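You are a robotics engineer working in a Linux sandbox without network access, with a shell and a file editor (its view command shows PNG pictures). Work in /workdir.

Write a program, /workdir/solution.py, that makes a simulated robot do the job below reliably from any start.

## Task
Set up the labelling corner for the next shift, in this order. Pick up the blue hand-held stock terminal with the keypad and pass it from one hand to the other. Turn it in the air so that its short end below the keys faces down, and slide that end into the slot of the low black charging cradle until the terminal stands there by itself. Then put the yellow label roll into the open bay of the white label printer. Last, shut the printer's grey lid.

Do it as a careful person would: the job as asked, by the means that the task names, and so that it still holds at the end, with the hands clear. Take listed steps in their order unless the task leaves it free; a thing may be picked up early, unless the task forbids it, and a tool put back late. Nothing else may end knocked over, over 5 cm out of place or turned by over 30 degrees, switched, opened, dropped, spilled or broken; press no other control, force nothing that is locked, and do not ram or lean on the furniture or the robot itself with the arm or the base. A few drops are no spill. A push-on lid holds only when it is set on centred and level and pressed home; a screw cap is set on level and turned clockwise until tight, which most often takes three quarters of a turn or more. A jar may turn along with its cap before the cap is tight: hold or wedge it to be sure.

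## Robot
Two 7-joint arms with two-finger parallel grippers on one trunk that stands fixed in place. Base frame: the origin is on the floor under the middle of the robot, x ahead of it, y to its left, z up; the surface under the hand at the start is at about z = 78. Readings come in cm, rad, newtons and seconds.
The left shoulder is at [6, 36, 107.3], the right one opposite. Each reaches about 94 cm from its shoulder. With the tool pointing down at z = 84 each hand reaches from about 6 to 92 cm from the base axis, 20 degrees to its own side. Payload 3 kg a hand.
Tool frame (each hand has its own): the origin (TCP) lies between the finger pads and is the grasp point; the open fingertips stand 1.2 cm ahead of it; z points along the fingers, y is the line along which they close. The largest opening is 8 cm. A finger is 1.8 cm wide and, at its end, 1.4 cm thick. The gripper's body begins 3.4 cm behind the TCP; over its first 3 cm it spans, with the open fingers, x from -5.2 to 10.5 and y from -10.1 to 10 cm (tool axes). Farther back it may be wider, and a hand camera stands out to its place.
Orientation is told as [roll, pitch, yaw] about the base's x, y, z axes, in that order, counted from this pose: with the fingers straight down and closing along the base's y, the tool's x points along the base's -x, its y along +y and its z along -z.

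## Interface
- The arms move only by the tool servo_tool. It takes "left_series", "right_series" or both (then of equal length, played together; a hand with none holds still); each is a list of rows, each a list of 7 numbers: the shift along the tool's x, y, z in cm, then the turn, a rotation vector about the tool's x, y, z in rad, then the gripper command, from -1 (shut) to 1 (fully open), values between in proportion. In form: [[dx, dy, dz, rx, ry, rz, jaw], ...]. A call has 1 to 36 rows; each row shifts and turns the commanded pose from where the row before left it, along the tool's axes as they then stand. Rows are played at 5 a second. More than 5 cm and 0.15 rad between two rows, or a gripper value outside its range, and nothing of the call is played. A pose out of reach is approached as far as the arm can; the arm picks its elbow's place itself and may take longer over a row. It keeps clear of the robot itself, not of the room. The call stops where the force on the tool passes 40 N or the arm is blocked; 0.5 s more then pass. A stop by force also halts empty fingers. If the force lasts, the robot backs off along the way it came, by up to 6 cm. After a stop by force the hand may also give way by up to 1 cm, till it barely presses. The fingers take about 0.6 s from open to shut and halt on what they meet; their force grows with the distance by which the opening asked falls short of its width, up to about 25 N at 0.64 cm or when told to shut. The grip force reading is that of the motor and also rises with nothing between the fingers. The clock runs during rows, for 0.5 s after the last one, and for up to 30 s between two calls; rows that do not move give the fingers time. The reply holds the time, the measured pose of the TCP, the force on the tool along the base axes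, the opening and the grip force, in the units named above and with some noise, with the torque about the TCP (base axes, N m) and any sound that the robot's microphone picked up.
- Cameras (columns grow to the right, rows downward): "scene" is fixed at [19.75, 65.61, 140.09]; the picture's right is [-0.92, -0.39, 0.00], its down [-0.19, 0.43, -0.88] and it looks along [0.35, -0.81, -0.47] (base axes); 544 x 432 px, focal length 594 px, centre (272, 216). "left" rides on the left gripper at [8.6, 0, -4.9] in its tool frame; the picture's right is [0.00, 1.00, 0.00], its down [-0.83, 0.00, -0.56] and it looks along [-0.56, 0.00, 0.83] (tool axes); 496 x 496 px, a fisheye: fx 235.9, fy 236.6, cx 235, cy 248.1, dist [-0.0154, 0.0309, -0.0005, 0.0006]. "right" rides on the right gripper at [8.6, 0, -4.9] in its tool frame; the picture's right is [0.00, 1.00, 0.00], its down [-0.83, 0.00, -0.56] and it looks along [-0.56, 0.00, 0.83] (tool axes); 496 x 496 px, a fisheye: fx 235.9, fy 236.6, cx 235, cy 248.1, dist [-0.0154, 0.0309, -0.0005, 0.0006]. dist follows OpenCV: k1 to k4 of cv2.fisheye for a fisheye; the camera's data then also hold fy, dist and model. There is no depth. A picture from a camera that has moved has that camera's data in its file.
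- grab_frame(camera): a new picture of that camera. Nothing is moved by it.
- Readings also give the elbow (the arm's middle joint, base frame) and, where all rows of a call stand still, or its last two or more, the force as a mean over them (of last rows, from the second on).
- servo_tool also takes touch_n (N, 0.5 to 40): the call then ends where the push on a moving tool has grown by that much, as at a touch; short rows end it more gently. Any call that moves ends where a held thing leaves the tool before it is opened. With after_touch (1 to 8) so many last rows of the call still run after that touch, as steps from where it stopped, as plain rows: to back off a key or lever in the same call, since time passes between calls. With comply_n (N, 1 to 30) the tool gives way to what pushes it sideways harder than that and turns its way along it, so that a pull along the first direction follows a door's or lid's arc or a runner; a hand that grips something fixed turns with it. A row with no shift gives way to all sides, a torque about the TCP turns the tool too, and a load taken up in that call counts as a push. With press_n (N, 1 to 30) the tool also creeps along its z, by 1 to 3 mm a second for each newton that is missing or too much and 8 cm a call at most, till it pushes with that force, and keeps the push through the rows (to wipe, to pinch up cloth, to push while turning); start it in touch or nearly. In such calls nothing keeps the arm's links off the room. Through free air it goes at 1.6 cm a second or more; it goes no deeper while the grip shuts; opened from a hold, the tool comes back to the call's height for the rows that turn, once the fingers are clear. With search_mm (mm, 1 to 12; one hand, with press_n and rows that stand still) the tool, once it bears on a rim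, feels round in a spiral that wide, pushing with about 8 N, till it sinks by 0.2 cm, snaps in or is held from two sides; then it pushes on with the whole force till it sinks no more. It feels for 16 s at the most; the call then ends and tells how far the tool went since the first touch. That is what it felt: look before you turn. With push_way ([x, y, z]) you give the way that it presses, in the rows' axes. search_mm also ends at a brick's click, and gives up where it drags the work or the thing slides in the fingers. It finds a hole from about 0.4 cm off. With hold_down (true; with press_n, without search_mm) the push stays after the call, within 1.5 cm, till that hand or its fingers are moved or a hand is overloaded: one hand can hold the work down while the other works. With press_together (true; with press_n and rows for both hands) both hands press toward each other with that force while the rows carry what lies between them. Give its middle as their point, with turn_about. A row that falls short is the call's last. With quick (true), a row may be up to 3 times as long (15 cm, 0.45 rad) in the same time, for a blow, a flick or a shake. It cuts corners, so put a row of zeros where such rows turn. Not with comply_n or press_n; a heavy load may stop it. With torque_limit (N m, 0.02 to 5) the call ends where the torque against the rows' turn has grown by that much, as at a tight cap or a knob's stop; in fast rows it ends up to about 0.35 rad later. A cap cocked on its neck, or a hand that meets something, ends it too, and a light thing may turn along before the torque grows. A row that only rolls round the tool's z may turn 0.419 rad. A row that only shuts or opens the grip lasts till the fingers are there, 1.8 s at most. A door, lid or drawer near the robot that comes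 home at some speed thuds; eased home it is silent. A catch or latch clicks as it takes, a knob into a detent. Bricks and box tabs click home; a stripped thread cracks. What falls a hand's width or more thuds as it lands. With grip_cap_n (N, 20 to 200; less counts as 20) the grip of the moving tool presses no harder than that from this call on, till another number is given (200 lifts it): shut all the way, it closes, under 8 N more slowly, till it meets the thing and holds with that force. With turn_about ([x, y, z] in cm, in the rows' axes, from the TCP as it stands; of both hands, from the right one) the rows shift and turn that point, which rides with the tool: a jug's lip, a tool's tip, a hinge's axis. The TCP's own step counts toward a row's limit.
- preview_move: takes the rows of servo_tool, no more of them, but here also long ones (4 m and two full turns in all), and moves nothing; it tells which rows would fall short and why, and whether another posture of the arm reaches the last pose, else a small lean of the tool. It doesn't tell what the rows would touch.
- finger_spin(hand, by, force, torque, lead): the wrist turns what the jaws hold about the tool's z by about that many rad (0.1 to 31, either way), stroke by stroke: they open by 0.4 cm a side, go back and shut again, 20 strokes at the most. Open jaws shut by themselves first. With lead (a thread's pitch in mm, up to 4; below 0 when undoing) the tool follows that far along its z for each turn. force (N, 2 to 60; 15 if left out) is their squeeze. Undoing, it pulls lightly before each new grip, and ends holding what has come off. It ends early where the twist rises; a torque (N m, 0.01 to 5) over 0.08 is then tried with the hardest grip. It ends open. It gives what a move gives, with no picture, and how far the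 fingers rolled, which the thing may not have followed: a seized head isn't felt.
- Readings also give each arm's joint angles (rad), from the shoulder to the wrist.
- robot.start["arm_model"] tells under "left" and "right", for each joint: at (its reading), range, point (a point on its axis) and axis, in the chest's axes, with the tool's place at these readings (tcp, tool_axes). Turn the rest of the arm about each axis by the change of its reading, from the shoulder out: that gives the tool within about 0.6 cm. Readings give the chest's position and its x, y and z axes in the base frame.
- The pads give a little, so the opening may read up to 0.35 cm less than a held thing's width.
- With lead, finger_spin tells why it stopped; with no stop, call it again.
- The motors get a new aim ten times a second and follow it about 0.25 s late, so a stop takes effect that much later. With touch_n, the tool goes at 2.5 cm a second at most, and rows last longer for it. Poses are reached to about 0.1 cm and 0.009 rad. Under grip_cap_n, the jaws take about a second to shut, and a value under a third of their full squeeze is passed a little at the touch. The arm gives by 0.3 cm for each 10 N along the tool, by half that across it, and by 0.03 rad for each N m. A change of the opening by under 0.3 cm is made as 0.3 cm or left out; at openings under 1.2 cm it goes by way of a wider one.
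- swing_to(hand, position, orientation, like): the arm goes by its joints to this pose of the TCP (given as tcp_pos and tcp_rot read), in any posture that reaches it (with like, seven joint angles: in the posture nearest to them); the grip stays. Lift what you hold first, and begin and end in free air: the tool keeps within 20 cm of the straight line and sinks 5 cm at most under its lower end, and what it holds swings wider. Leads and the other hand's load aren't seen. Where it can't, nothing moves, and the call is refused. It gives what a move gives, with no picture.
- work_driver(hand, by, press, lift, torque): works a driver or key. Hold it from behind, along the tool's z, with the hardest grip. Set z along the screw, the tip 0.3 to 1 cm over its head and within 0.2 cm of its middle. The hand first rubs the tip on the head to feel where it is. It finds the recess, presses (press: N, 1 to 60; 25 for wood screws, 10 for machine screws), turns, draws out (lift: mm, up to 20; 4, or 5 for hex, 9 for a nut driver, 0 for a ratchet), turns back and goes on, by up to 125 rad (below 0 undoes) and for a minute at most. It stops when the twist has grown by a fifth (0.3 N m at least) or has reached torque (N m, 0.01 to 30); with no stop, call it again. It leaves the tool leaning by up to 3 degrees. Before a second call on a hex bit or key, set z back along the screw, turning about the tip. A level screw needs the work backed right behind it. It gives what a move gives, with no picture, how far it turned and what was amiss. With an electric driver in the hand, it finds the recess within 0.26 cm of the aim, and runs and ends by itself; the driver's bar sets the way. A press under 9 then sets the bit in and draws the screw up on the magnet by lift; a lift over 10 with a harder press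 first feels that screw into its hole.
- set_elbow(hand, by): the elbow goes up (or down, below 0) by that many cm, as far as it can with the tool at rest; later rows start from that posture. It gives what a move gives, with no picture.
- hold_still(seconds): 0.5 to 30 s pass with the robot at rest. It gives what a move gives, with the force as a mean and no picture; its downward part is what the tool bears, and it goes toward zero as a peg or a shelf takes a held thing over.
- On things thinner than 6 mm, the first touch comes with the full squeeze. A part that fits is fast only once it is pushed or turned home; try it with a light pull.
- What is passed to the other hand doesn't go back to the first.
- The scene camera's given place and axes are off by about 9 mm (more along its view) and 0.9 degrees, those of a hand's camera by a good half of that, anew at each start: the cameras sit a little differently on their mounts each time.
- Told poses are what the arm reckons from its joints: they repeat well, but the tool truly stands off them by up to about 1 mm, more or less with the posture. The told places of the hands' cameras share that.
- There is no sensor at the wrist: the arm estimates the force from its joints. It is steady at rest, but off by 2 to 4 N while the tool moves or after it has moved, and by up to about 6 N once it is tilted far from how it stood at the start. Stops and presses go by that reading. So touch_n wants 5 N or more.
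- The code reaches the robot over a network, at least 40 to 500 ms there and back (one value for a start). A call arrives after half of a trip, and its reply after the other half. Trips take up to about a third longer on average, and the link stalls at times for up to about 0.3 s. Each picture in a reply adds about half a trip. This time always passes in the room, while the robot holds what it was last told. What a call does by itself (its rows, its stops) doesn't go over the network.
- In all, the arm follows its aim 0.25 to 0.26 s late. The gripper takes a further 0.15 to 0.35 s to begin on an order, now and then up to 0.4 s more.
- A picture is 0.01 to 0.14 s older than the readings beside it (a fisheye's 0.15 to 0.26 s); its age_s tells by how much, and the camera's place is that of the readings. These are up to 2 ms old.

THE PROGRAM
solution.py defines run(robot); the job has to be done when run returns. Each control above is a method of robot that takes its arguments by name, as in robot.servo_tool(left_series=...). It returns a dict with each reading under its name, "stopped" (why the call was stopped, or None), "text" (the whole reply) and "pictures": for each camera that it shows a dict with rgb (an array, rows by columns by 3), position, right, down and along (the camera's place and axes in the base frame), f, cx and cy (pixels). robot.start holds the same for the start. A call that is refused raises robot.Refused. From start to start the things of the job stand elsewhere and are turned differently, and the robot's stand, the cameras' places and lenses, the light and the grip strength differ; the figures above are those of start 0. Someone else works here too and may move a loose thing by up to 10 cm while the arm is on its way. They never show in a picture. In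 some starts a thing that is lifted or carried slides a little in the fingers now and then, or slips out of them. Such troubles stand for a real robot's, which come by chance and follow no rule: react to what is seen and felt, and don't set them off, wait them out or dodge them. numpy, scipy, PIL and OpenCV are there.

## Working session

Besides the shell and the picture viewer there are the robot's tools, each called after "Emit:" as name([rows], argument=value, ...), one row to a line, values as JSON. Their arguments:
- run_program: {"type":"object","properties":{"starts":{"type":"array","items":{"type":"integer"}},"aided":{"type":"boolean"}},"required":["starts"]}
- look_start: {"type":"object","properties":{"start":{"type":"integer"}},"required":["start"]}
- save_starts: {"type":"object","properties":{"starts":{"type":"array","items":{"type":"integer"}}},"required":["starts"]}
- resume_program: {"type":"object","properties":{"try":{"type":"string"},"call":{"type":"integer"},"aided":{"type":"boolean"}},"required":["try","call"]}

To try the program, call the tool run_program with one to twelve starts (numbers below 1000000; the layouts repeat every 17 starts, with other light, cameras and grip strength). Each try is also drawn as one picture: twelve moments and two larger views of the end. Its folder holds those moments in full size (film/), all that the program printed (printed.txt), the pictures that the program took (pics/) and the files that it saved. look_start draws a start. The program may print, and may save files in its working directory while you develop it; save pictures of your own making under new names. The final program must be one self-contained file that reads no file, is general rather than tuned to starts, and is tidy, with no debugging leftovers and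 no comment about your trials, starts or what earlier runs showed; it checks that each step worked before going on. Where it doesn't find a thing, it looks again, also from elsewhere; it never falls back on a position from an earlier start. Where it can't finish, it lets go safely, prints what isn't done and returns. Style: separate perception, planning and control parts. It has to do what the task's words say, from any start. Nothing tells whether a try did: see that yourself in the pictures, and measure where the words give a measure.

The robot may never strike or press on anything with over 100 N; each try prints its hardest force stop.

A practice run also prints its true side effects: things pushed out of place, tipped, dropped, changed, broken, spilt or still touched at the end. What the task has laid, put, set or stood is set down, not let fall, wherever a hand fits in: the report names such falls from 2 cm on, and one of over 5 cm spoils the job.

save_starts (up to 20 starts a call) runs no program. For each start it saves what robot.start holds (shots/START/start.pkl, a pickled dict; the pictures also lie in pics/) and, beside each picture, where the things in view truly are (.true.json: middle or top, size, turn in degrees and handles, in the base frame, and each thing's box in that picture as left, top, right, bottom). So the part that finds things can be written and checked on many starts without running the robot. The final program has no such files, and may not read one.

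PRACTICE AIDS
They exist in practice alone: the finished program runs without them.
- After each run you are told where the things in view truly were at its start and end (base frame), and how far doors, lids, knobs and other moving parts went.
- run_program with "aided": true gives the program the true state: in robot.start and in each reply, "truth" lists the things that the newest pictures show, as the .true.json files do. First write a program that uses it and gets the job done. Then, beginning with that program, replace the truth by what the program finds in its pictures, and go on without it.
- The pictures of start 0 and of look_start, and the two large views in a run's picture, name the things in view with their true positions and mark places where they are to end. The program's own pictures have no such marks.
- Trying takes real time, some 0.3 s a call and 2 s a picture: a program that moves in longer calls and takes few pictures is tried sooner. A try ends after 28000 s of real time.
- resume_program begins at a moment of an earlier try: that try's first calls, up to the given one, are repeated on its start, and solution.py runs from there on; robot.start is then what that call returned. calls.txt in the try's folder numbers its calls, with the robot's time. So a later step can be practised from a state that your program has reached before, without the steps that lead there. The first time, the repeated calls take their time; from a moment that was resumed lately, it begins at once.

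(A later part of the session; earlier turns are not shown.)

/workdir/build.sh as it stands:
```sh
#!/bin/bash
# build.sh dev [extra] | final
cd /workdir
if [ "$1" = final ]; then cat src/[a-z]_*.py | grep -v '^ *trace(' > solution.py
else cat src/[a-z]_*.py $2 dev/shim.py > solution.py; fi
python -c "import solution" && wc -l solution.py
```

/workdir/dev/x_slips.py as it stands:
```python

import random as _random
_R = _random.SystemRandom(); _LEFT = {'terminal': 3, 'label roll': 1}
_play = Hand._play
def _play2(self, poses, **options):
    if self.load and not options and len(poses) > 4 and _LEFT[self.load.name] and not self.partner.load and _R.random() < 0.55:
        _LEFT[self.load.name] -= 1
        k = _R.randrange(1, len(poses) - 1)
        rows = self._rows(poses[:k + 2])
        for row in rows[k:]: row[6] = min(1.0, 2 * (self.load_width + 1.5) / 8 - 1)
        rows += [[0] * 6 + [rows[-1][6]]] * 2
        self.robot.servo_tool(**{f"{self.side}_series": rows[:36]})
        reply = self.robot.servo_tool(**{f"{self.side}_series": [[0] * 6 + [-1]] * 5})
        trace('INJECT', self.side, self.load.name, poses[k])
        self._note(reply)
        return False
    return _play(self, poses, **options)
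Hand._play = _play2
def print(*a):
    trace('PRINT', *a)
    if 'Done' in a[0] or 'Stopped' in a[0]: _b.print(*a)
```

Emit:
run_program(starts=[109,110,115,117], aided=true)

```text
start 109: the program ran to its end; ended at 266 s after 187 calls; force stops 0; side effects: none; picture: runs/030_start109/film.png
truly, at the start (base frame, cm): stock terminal middle [49.8, 3.0, 79.2], turned -90.0 degrees; charging cradle well top [80.0, 15.0, 79.8], turned -90.0 degrees; label roll middle [44.6, -10.3, 81.1], turned -57.0 degrees; printer roll bay top [74.7, -1.0, 79.4], turned -90.0 degrees; printer lid middle [81.3, -1.0, 92.9], turned to 100.0 degrees (shut 0.0, open 100.0); print key middle [65.2, -5.0, 87.0], slid to -0.0 (shut 0.0, open 0.2); rubber stamp middle [50.0, -30.0, 81.9], turned -90.0 degrees; printer power key middle [65.2, 3.0, 87.0], slid to -0.0 (shut 0.0, open 0.2); terminal three key middle [50.6, 1.2, 80.4], slid to -0.0 (shut 0.0, open 0.2); terminal six key middle [49.1, 1.2, 80.4], slid to -0.0 (shut 0.0, open 0.2); terminal nine key middle [47.6, 1.2, 80.4], slid to -0.0 (shut 0.0, open 0.2); terminal enter key middle [46.1, 1.2, 80.4], slid to -0.0 (shut 0.0, open 0.2); price checker middle [76.0, -25.0, 88.0], turned -90.0 degrees; terminal two key middle [50.6, 3.0, 80.4], slid to -0.0 (shut 0.0, open 0.2); terminal five key middle [49.1, 3.0, 80.4], slid to -0.0 (shut 0.0, open 0.2); price checker power key middle [72.2, -22.2, 81.2], slid to -0.0 (shut 0.0, open 0.2)
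truly, at the end (base frame, cm): stock terminal middle [80.0, 14.8, 87.6], turned -90.0 degrees; charging cradle well top [80.0, 15.0, 79.8], turned -90.0 degrees; label roll middle [74.4, -0.9, 82.5], turned -51.0 degrees; printer lid middle [74.7, -1.0, 87.4], turned to -0.0 degrees (shut 0.0, open 100.0); kids wash bottle middle [65.2, -53.9, 90.8], turned -87.0 degrees; dome cap middle [62.0, -49.3, 86.1], turned 88.0 degrees; rubber stamp middle [50.0, -30.0, 81.9], turned -90.0 degrees; kids wash bottle middle [64.9, -64.7, 91.4], turned -100.0 degrees; kids wash bottle middle [67.6, -58.5, 86.3], turned -84.0 degrees; dome cap middle [72.7, -53.5, 91.1], turned -87.0 degrees; kids wash bottle middle [66.7, -51.1, 81.2], turned -100.0 degrees; kids wash bottle middle [69.5, -49.5, 86.1], turned 88.0 degrees; dome cap middle [63.2, -59.2, 81.5], turned -102.0 degrees; slotted basket middle [67.8, -62.5, 88.5], turned -90.0 degrees; dome cap middle [71.9, -66.7, 93.3], turned -100.0 degrees
truly, parts that move: printer lid turns from 0 (shut) to 100 (open) degrees: 100 at the start, -0 to 100 on the way, -0 at the end; print key slides from 0 (shut) to 2 (open) mm: -0 at the start, -0 to -0 on the way, -0 at the end; printer power key slides from 0 (shut) to 2 (open) mm: -0 at the start, -0 to -0 on the way, -0 at the end; terminal three key slides from 0 (shut) to 2 (open) mm: -0 at the start, -0 to -0 on the way, -0 at the end; terminal six key slides from 0 (shut) to 2 (open) mm: -0 at the start, -0 to -0 on the way, -0 at the end; terminal nine key slides from 0 (shut) to 2 (open) mm: -0 at the start, -0 to -0 on the way, -0 at the end; terminal enter key slides from 0 (shut) to 2 (open) mm: -0 at the start, -0 to -0 on the way, -0 at the end; terminal two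 key slides from 0 (shut) to 2 (open) mm: -0 at the start, -0 to -0 on the way, -0 at the end
Setback: the terminal slipped out of the right hand; trying again.
This grip on the terminal won't do; laying it down to take it anew.
The terminal didn't go down into the slot; lining it up again.
Done: the terminal stands in its cradle, the roll is in the printer and the lid is shut.

start 110: the program ran to its end; ended at 228 s after 129 calls; force stops 0; side effects: none; picture: runs/030_start110/film.png
truly, at the start (base frame, cm): stock terminal middle [44.7, -2.0, 79.2], turned -90.0 degrees; charging cradle well top [75.0, 10.0, 79.8], turned -90.0 degrees; label roll middle [24.5, -24.2, 81.1], turned 129.0 degrees; printer roll bay top [69.7, -6.0, 79.4], turned -90.0 degrees; printer lid middle [76.3, -6.0, 92.9], turned to 100.0 degrees (shut 0.0, open 100.0); print key middle [60.2, -10.0, 87.0], slid to -0.0 (shut 0.0, open 0.2); printer power key middle [60.2, -2.0, 87.0], slid to -0.0 (shut 0.0, open 0.2); price checker middle [71.0, -30.0, 88.0], turned -90.0 degrees; charging cradle middle [75.0, 10.0, 81.8], turned -90.0 degrees; price checker power key middle [67.2, -27.2, 81.2], slid to -0.0 (shut 0.0, open 0.2); rubber stamp middle [45.0, -35.0, 81.9], turned -90.0 degrees; price checker clear key middle [67.2, -32.8, 81.2], slid to -0.0 (shut 0.0, open 0.2); label printer middle [64.5, -6.0, 82.9], turned -90.0 degrees; charging cradle plug middle [93.8, 10.5, 86.5], turned -90.0 degrees; terminal three key middle [45.6, -3.8, 80.4], slid to -0.0 (shut 0.0, open 0.2); terminal six key middle [44.1, -3.8, 80.4], slid to -0.0 (shut 0.0, open 0.2)
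truly, at the end (base frame, cm): stock terminal middle [75.1, 9.9, 87.6], turned -90.0 degrees; label roll middle [71.1, -5.9, 82.5], turned 128.0 degrees; printer lid middle [69.7, -6.0, 87.4], turned to -0.0 degrees (shut 0.0, open 100.0); kids wash bottle middle [60.2, -58.9, 90.8], turned -87.0 degrees; rubber stamp middle [45.0, -35.0, 81.9], turned -90.0 degrees; dome cap middle [57.0, -54.3, 86.1], turned 88.0 degrees; dome cap middle [67.7, -58.5, 91.1], turned -87.0 degrees; kids wash bottle middle [59.9, -69.7, 91.4], turned -100.0 degrees; kids wash bottle middle [64.5, -54.5, 86.1], turned 88.0 degrees; kids wash bottle middle [62.6, -63.5, 86.3], turned -84.0 degrees; kids wash bottle middle [61.7, -56.1, 81.2], turned -100.0 degrees; dome cap middle [58.2, -64.2, 81.5], turned -102.0 degrees; slotted basket middle [62.8, -67.5, 88.5], turned -90.0 degrees; price checker middle [71.0, -30.0, 88.0], turned -90.0 degrees; dome cap middle [66.9, -71.7, 93.3], turned -100.0 degrees; price checker power key middle [67.2, -27.2, 81.2], slid to -0.0 (shut 0.0, open 0.2)
truly, parts that move: printer lid turns from 0 (shut) to 100 (open) degrees: 100 at the start, -0 to 100 on the way, -0 at the end; print key slides from 0 (shut) to 2 (open) mm: -0 at the start, -0 to -0 on the way, -0 at the end; printer power key slides from 0 (shut) to 2 (open) mm: -0 at the start, -0 to -0 on the way, -0 at the end; price checker power key slides from 0 (shut) to 2 (open) mm: -0 at the start, -0 to -0 on the way, -0 at the end; price checker clear key slides from 0 (shut) to 2 (open) mm: -0 at the start, -0 to -0 on the way, -0 at the end; terminal three key slides from 0 (shut) to 2 (open) mm: -0 at the start, -0 to -0 on the way, -0 at the end; terminal six key slides from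 0 (shut) to 2 (open) mm: -0 at the start, -0 to -0 on the way, -0 at the end; terminal one key slides from 0 (shut) to 2 (open) mm: -0 at the start, -0 to -0 on the way, -0 at the end
Done: the terminal stands in its cradle, the roll is in the printer and the lid is shut.

start 115: the program ran to its end; ended at 316 s after 183 calls; force stops 0; side effects: none; picture: runs/030_start115/film.png
truly, at the start (base frame, cm): stock terminal middle [49.8, 8.0, 79.2], turned -90.0 degrees; charging cradle well top [80.0, 20.0, 79.8], turned -90.0 degrees; label roll middle [63.0, -26.3, 81.1], turned 20.0 degrees; printer roll bay top [74.8, 4.0, 79.4], turned -90.0 degrees; printer lid middle [81.3, 4.0, 92.9], turned to 100.0 degrees (shut 0.0, open 100.0); print key middle [65.2, 0.0, 87.0], slid to -0.0 (shut 0.0, open 0.2); rubber stamp middle [50.0, -25.0, 81.9], turned -90.0 degrees; printer power key middle [65.2, 8.0, 87.0], slid to -0.0 (shut 0.0, open 0.2); price checker middle [76.0, -20.0, 88.0], turned -90.0 degrees; terminal three key middle [50.6, 6.2, 80.4], slid to -0.0 (shut 0.0, open 0.2); terminal six key middle [49.1, 6.2, 80.4], slid to -0.0 (shut 0.0, open 0.2); price checker power key middle [72.2, -17.2, 81.2], slid to -0.0 (shut 0.0, open 0.2); terminal nine key middle [47.6, 6.2, 80.4], slid to -0.0 (shut 0.0, open 0.2); terminal enter key middle [46.1, 6.2, 80.4], slid to -0.0 (shut 0.0, open 0.2); price checker clear key middle [72.2, -22.8, 81.2], slid to -0.0 (shut 0.0, open 0.2); terminal two key middle [50.6, 8.0, 80.4], slid to -0.0 (shut 0.0, open 0.2)
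truly, at the end (base frame, cm): stock terminal middle [79.9, 19.9, 87.6], turned -90.0 degrees; printer lid middle [74.7, 4.0, 87.4], turned to -0.0 degrees (shut 0.0, open 100.0); kids wash bottle middle [65.2, -48.9, 90.8], turned -87.0 degrees; dome cap middle [62.0, -44.3, 86.1], turned 88.0 degrees; kids wash bottle middle [64.9, -59.7, 91.4], turned -100.0 degrees; rubber stamp middle [50.0, -25.0, 81.9], turned -90.0 degrees; kids wash bottle middle [67.6, -53.5, 86.3], turned -84.0 degrees; dome cap middle [72.7, -48.5, 91.1], turned -87.0 degrees; kids wash bottle middle [66.7, -46.1, 81.2], turned -100.0 degrees; dome cap middle [63.2, -54.2, 81.5], turned -102.0 degrees; kids wash bottle middle [69.5, -44.5, 86.1], turned 88.0 degrees; slotted basket middle [67.8, -57.5, 88.5], turned -90.0 degrees; dome cap middle [71.9, -61.7, 93.3], turned -100.0 degrees; kids wash bottle middle [66.3, -70.4, 89.3], turned -83.0 degrees; kids wash bottle middle [65.5, -63.9, 81.1], turned -99.0 degrees; dome cap middle [75.0, -52.7, 85.6], turned -84.0 degrees
truly, parts that move: printer lid turns from 0 (shut) to 100 (open) degrees: 100 at the start, -0 to 100 on the way, -0 at the end; print key slides from 0 (shut) to 2 (open) mm: -0 at the start, -0 to -0 on the way, -0 at the end; printer power key slides from 0 (shut) to 2 (open) mm: -0 at the start, -0 to -0 on the way, -0 at the end; terminal three key slides from 0 (shut) to 2 (open) mm: -0 at the start, -0 to -0 on the way, -0 at the end; terminal six key slides from 0 (shut) to 2 (open) mm: -0 at the start, -0 to -0 on the way, -0 at the end; price checker power key slides from 0 (shut) to 2 (open) mm: -0 at the start, -0 to -0 on the way, -0 at the end; terminal nine key slides from 0 (shut) to 2 (open)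 mm: -0 at the start, -0 to -0 on the way, -0 at the end; terminal enter key slides from 0 (shut) to 2 (open) mm: -0 at the start, -0 to -0 on the way, -0 at the end
Setback: the terminal slipped out of the right hand; trying again.
Setback: the terminal slipped out of the right hand; trying again.
Done: the terminal stands in its cradle, the roll is in the printer and the lid is shut.

start 117: the program ran to its end; ended at 195 s after 131 calls; force stops 0; side effects: none; picture: runs/030_start117/film.png
truly, at the start (base frame, cm): stock terminal middle [49.8, 8.0, 79.2], turned -90.0 degrees; charging cradle well top [80.0, 20.0, 79.8], turned -90.0 degrees; label roll middle [64.2, -19.0, 81.1], turned -66.0 degrees; printer lid middle [81.3, 4.0, 92.9], turned to 100.0 degrees (shut 0.0, open 100.0); print key middle [65.2, 0.0, 87.0], slid to -0.0 (shut 0.0, open 0.2); rubber stamp middle [50.0, -25.0, 81.9], turned -90.0 degrees; printer power key middle [65.2, 8.0, 87.0], slid to -0.0 (shut 0.0, open 0.2); terminal one key middle [50.6, 9.8, 80.4], slid to -0.0 (shut 0.0, open 0.2); terminal four key middle [49.1, 9.8, 80.4], slid to -0.0 (shut 0.0, open 0.2); terminal seven key middle [47.6, 9.8, 80.4], slid to -0.0 (shut 0.0, open 0.2); terminal clear key middle [46.1, 9.8, 80.4], slid to -0.0 (shut 0.0, open 0.2); terminal two key middle [50.6, 8.0, 80.4], slid to -0.0 (shut 0.0, open 0.2); terminal five key middle [49.1, 8.0, 80.4], slid to -0.0 (shut 0.0, open 0.2); terminal eight key middle [47.6, 8.0, 80.4], slid to -0.0 (shut 0.0, open 0.2); terminal zero key middle [46.1, 8.0, 80.4], slid to -0.0 (shut 0.0, open 0.2); price checker middle [76.0, -20.0, 88.0], turned -90.0 degrees
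truly, at the end (base frame, cm): stock terminal middle [79.8, 19.9, 87.6], turned -91.0 degrees; printer lid middle [74.7, 4.0, 87.4], turned to -0.0 degrees (shut 0.0, open 100.0); kids wash bottle middle [65.2, -48.9, 90.8], turned -87.0 degrees; dome cap middle [62.0, -44.3, 86.1], turned 88.0 degrees; kids wash bottle middle [64.9, -59.7, 91.4], turned -100.0 degrees; rubber stamp middle [50.0, -25.0, 81.9], turned -90.0 degrees; kids wash bottle middle [67.6, -53.5, 86.3], turned -84.0 degrees; dome cap middle [72.7, -48.5, 91.1], turned -87.0 degrees; kids wash bottle middle [66.7, -46.1, 81.2], turned -100.0 degrees; dome cap middle [63.2, -54.2, 81.5], turned -102.0 degrees; kids wash bottle middle [64.6, -63.0, 86.1], turned 104.0 degrees; kids wash bottle middle [69.5, -44.5, 86.1], turned 88.0 degrees; slotted basket middle [67.8, -57.5, 88.5], turned -90.0 degrees; dome cap middle [71.9, -61.7, 93.3], turned -100.0 degrees; kids wash bottle middle [66.3, -70.4, 89.3], turned -83.0 degrees; kids wash bottle middle [65.5, -63.9, 81.1], turned -99.0 degrees
truly, parts that move: printer lid turns from 0 (shut) to 100 (open) degrees: 100 at the start, -0 to 100 on the way, -0 at the end; print key slides from 0 (shut) to 2 (open) mm: -0 at the start, -0 to -0 on the way, -0 at the end; printer power key slides from 0 (shut) to 2 (open) mm: -0 at the start, -0 to -0 on the way, -0 at the end; terminal one key slides from 0 (shut) to 2 (open) mm: -0 at the start, -0 to -0 on the way, -0 at the end; terminal four key slides from 0 (shut) to 2 (open) mm: -0 at the start, -0 to -0 on the way, -0 at the end; terminal seven key slides from 0 (shut) to 2 (open) mm: -0 at the start, -0 to -0 on the way, -0 at the end; terminal clear key slides from 0 (shut) to 2 (open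) mm: -0 at the start, -0 to -0 on the way, -0 at the end; terminal two key slides from 0 (shut) to 2 (open) mm: -0 at the start, -0 to -0 on the way, -0 at the end
Done: the terminal stands in its cradle, the roll is in the printer and the lid is shut.
```

View /workdir/runs/030_start110/film.png

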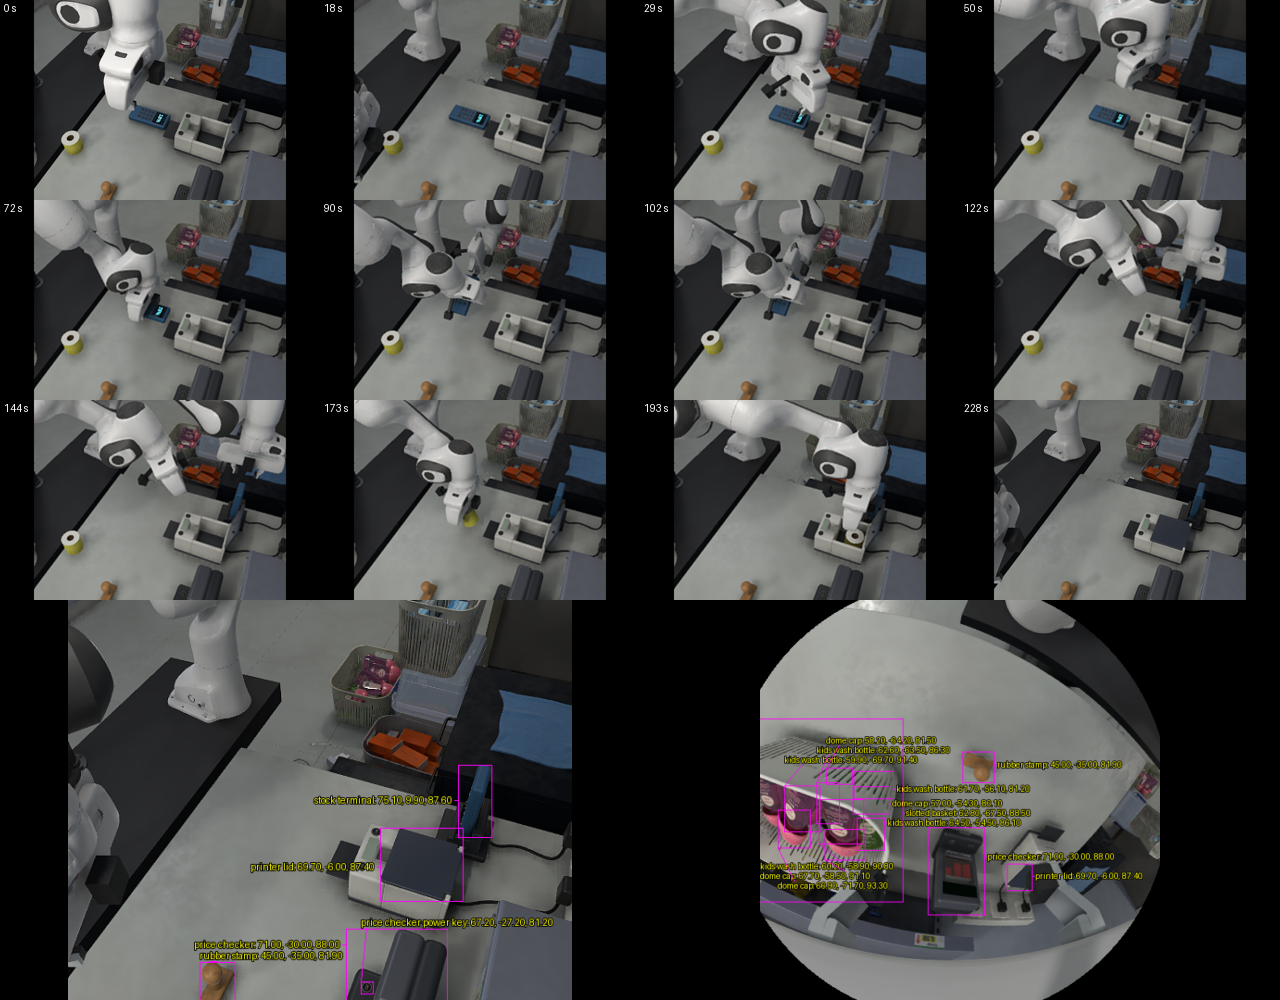

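```bash
cd /workdir; grep -h '^lid\|lid ' runs/030_*/trace.txt | cut -c1-150; cat /tmp/slips.py | head -40; cat /tmp/lastpics.py
```

```text
#183 t262 lid 0.43
#183 t262 PRINT Done: the terminal stands in its cradle, the roll is in the printer and the lid is shut.
#124 t221 lid 0.43
#124 t221 PRINT Done: the terminal stands in its cradle, the roll is in the printer and the lid is shut.
#177 t308 lid 0.43
#177 t308 PRINT Done: the terminal stands in its cradle, the roll is in the printer and the lid is shut.
#127 t190 lid 0.40
#127 t190 PRINT Done: the terminal stands in its cradle, the roll is in the printer and the lid is shut.
import glob,re,sys
for f in sorted(glob.glob('/workdir/runs/*/trace.txt')):
    run=f.split('/')[-2]
    if not re.match(sys.argv[1],run): continue
    L=open(f).read().split('\n')
    for i,l in enumerate(L):
        m=re.search(r'PRINT Setback: the (terminal|label roll) slipped out of the (\w+)',l)
        if not m: continue
        nm='stock terminal' if m[1]=='terminal' else 'label roll'
        plays=[x for x in L[:i] if ' play ' in x]
        p=plays[-1]; q=[x for x in plays[:-1] if ' play '+m[2] in x][-1]
        g=re.search(r'play (\w+) (\d+) <([^|]*)\|([^>]*)>.*?err \[([^\]]*)\]',p); row=re.search(r'row (\d+)',p)
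        g0=re.search(r'<([^|]*)\|',q)[1]
        at=[round(float(a)+float(b),1) for a,b in zip(g[3].split(),g[5].split())]
        after=[x for x in L[i:] if 'TRUE '+nm in x][3:4]
        print(run,l.split()[0],m[1][:5],m[2],'|',g[1],'from',g0,'at',at,g[4],f"row {row[1] if row else '-'}/{g[2]}",'->',after[0].split(nm)[1] if after else '')
import sys,glob,cv2,numpy as np
runs=sorted(glob.glob('/workdir/runs/'+sys.argv[1]))
tiles=[]
for r in runs:
    p=sorted(glob.glob(r+'/pics/*_right.png'))[-2:]
    col=[]
    for f in p:
        im=cv2.imread(f)[70:400,80:400]
        im=cv2.resize(im,(250,258)); col.append(im)
    cv2.putText(col[0],r.split('start')[-1],(4,20),0,0.7,(0,255,255),2)
    tiles.append(np.vstack(col))
while len(tiles)%5: tiles.append(np.zeros_like(tiles[0]))
cv2.imwrite('/tmp/last.png',np.vstack([np.hstack(tiles[i:i+5]) for i in range(0,len(tiles),5)]))
```

```bash
cd /workdir; ./build.sh dev dev/x_slips.py
```

```text
1988 solution.py
```

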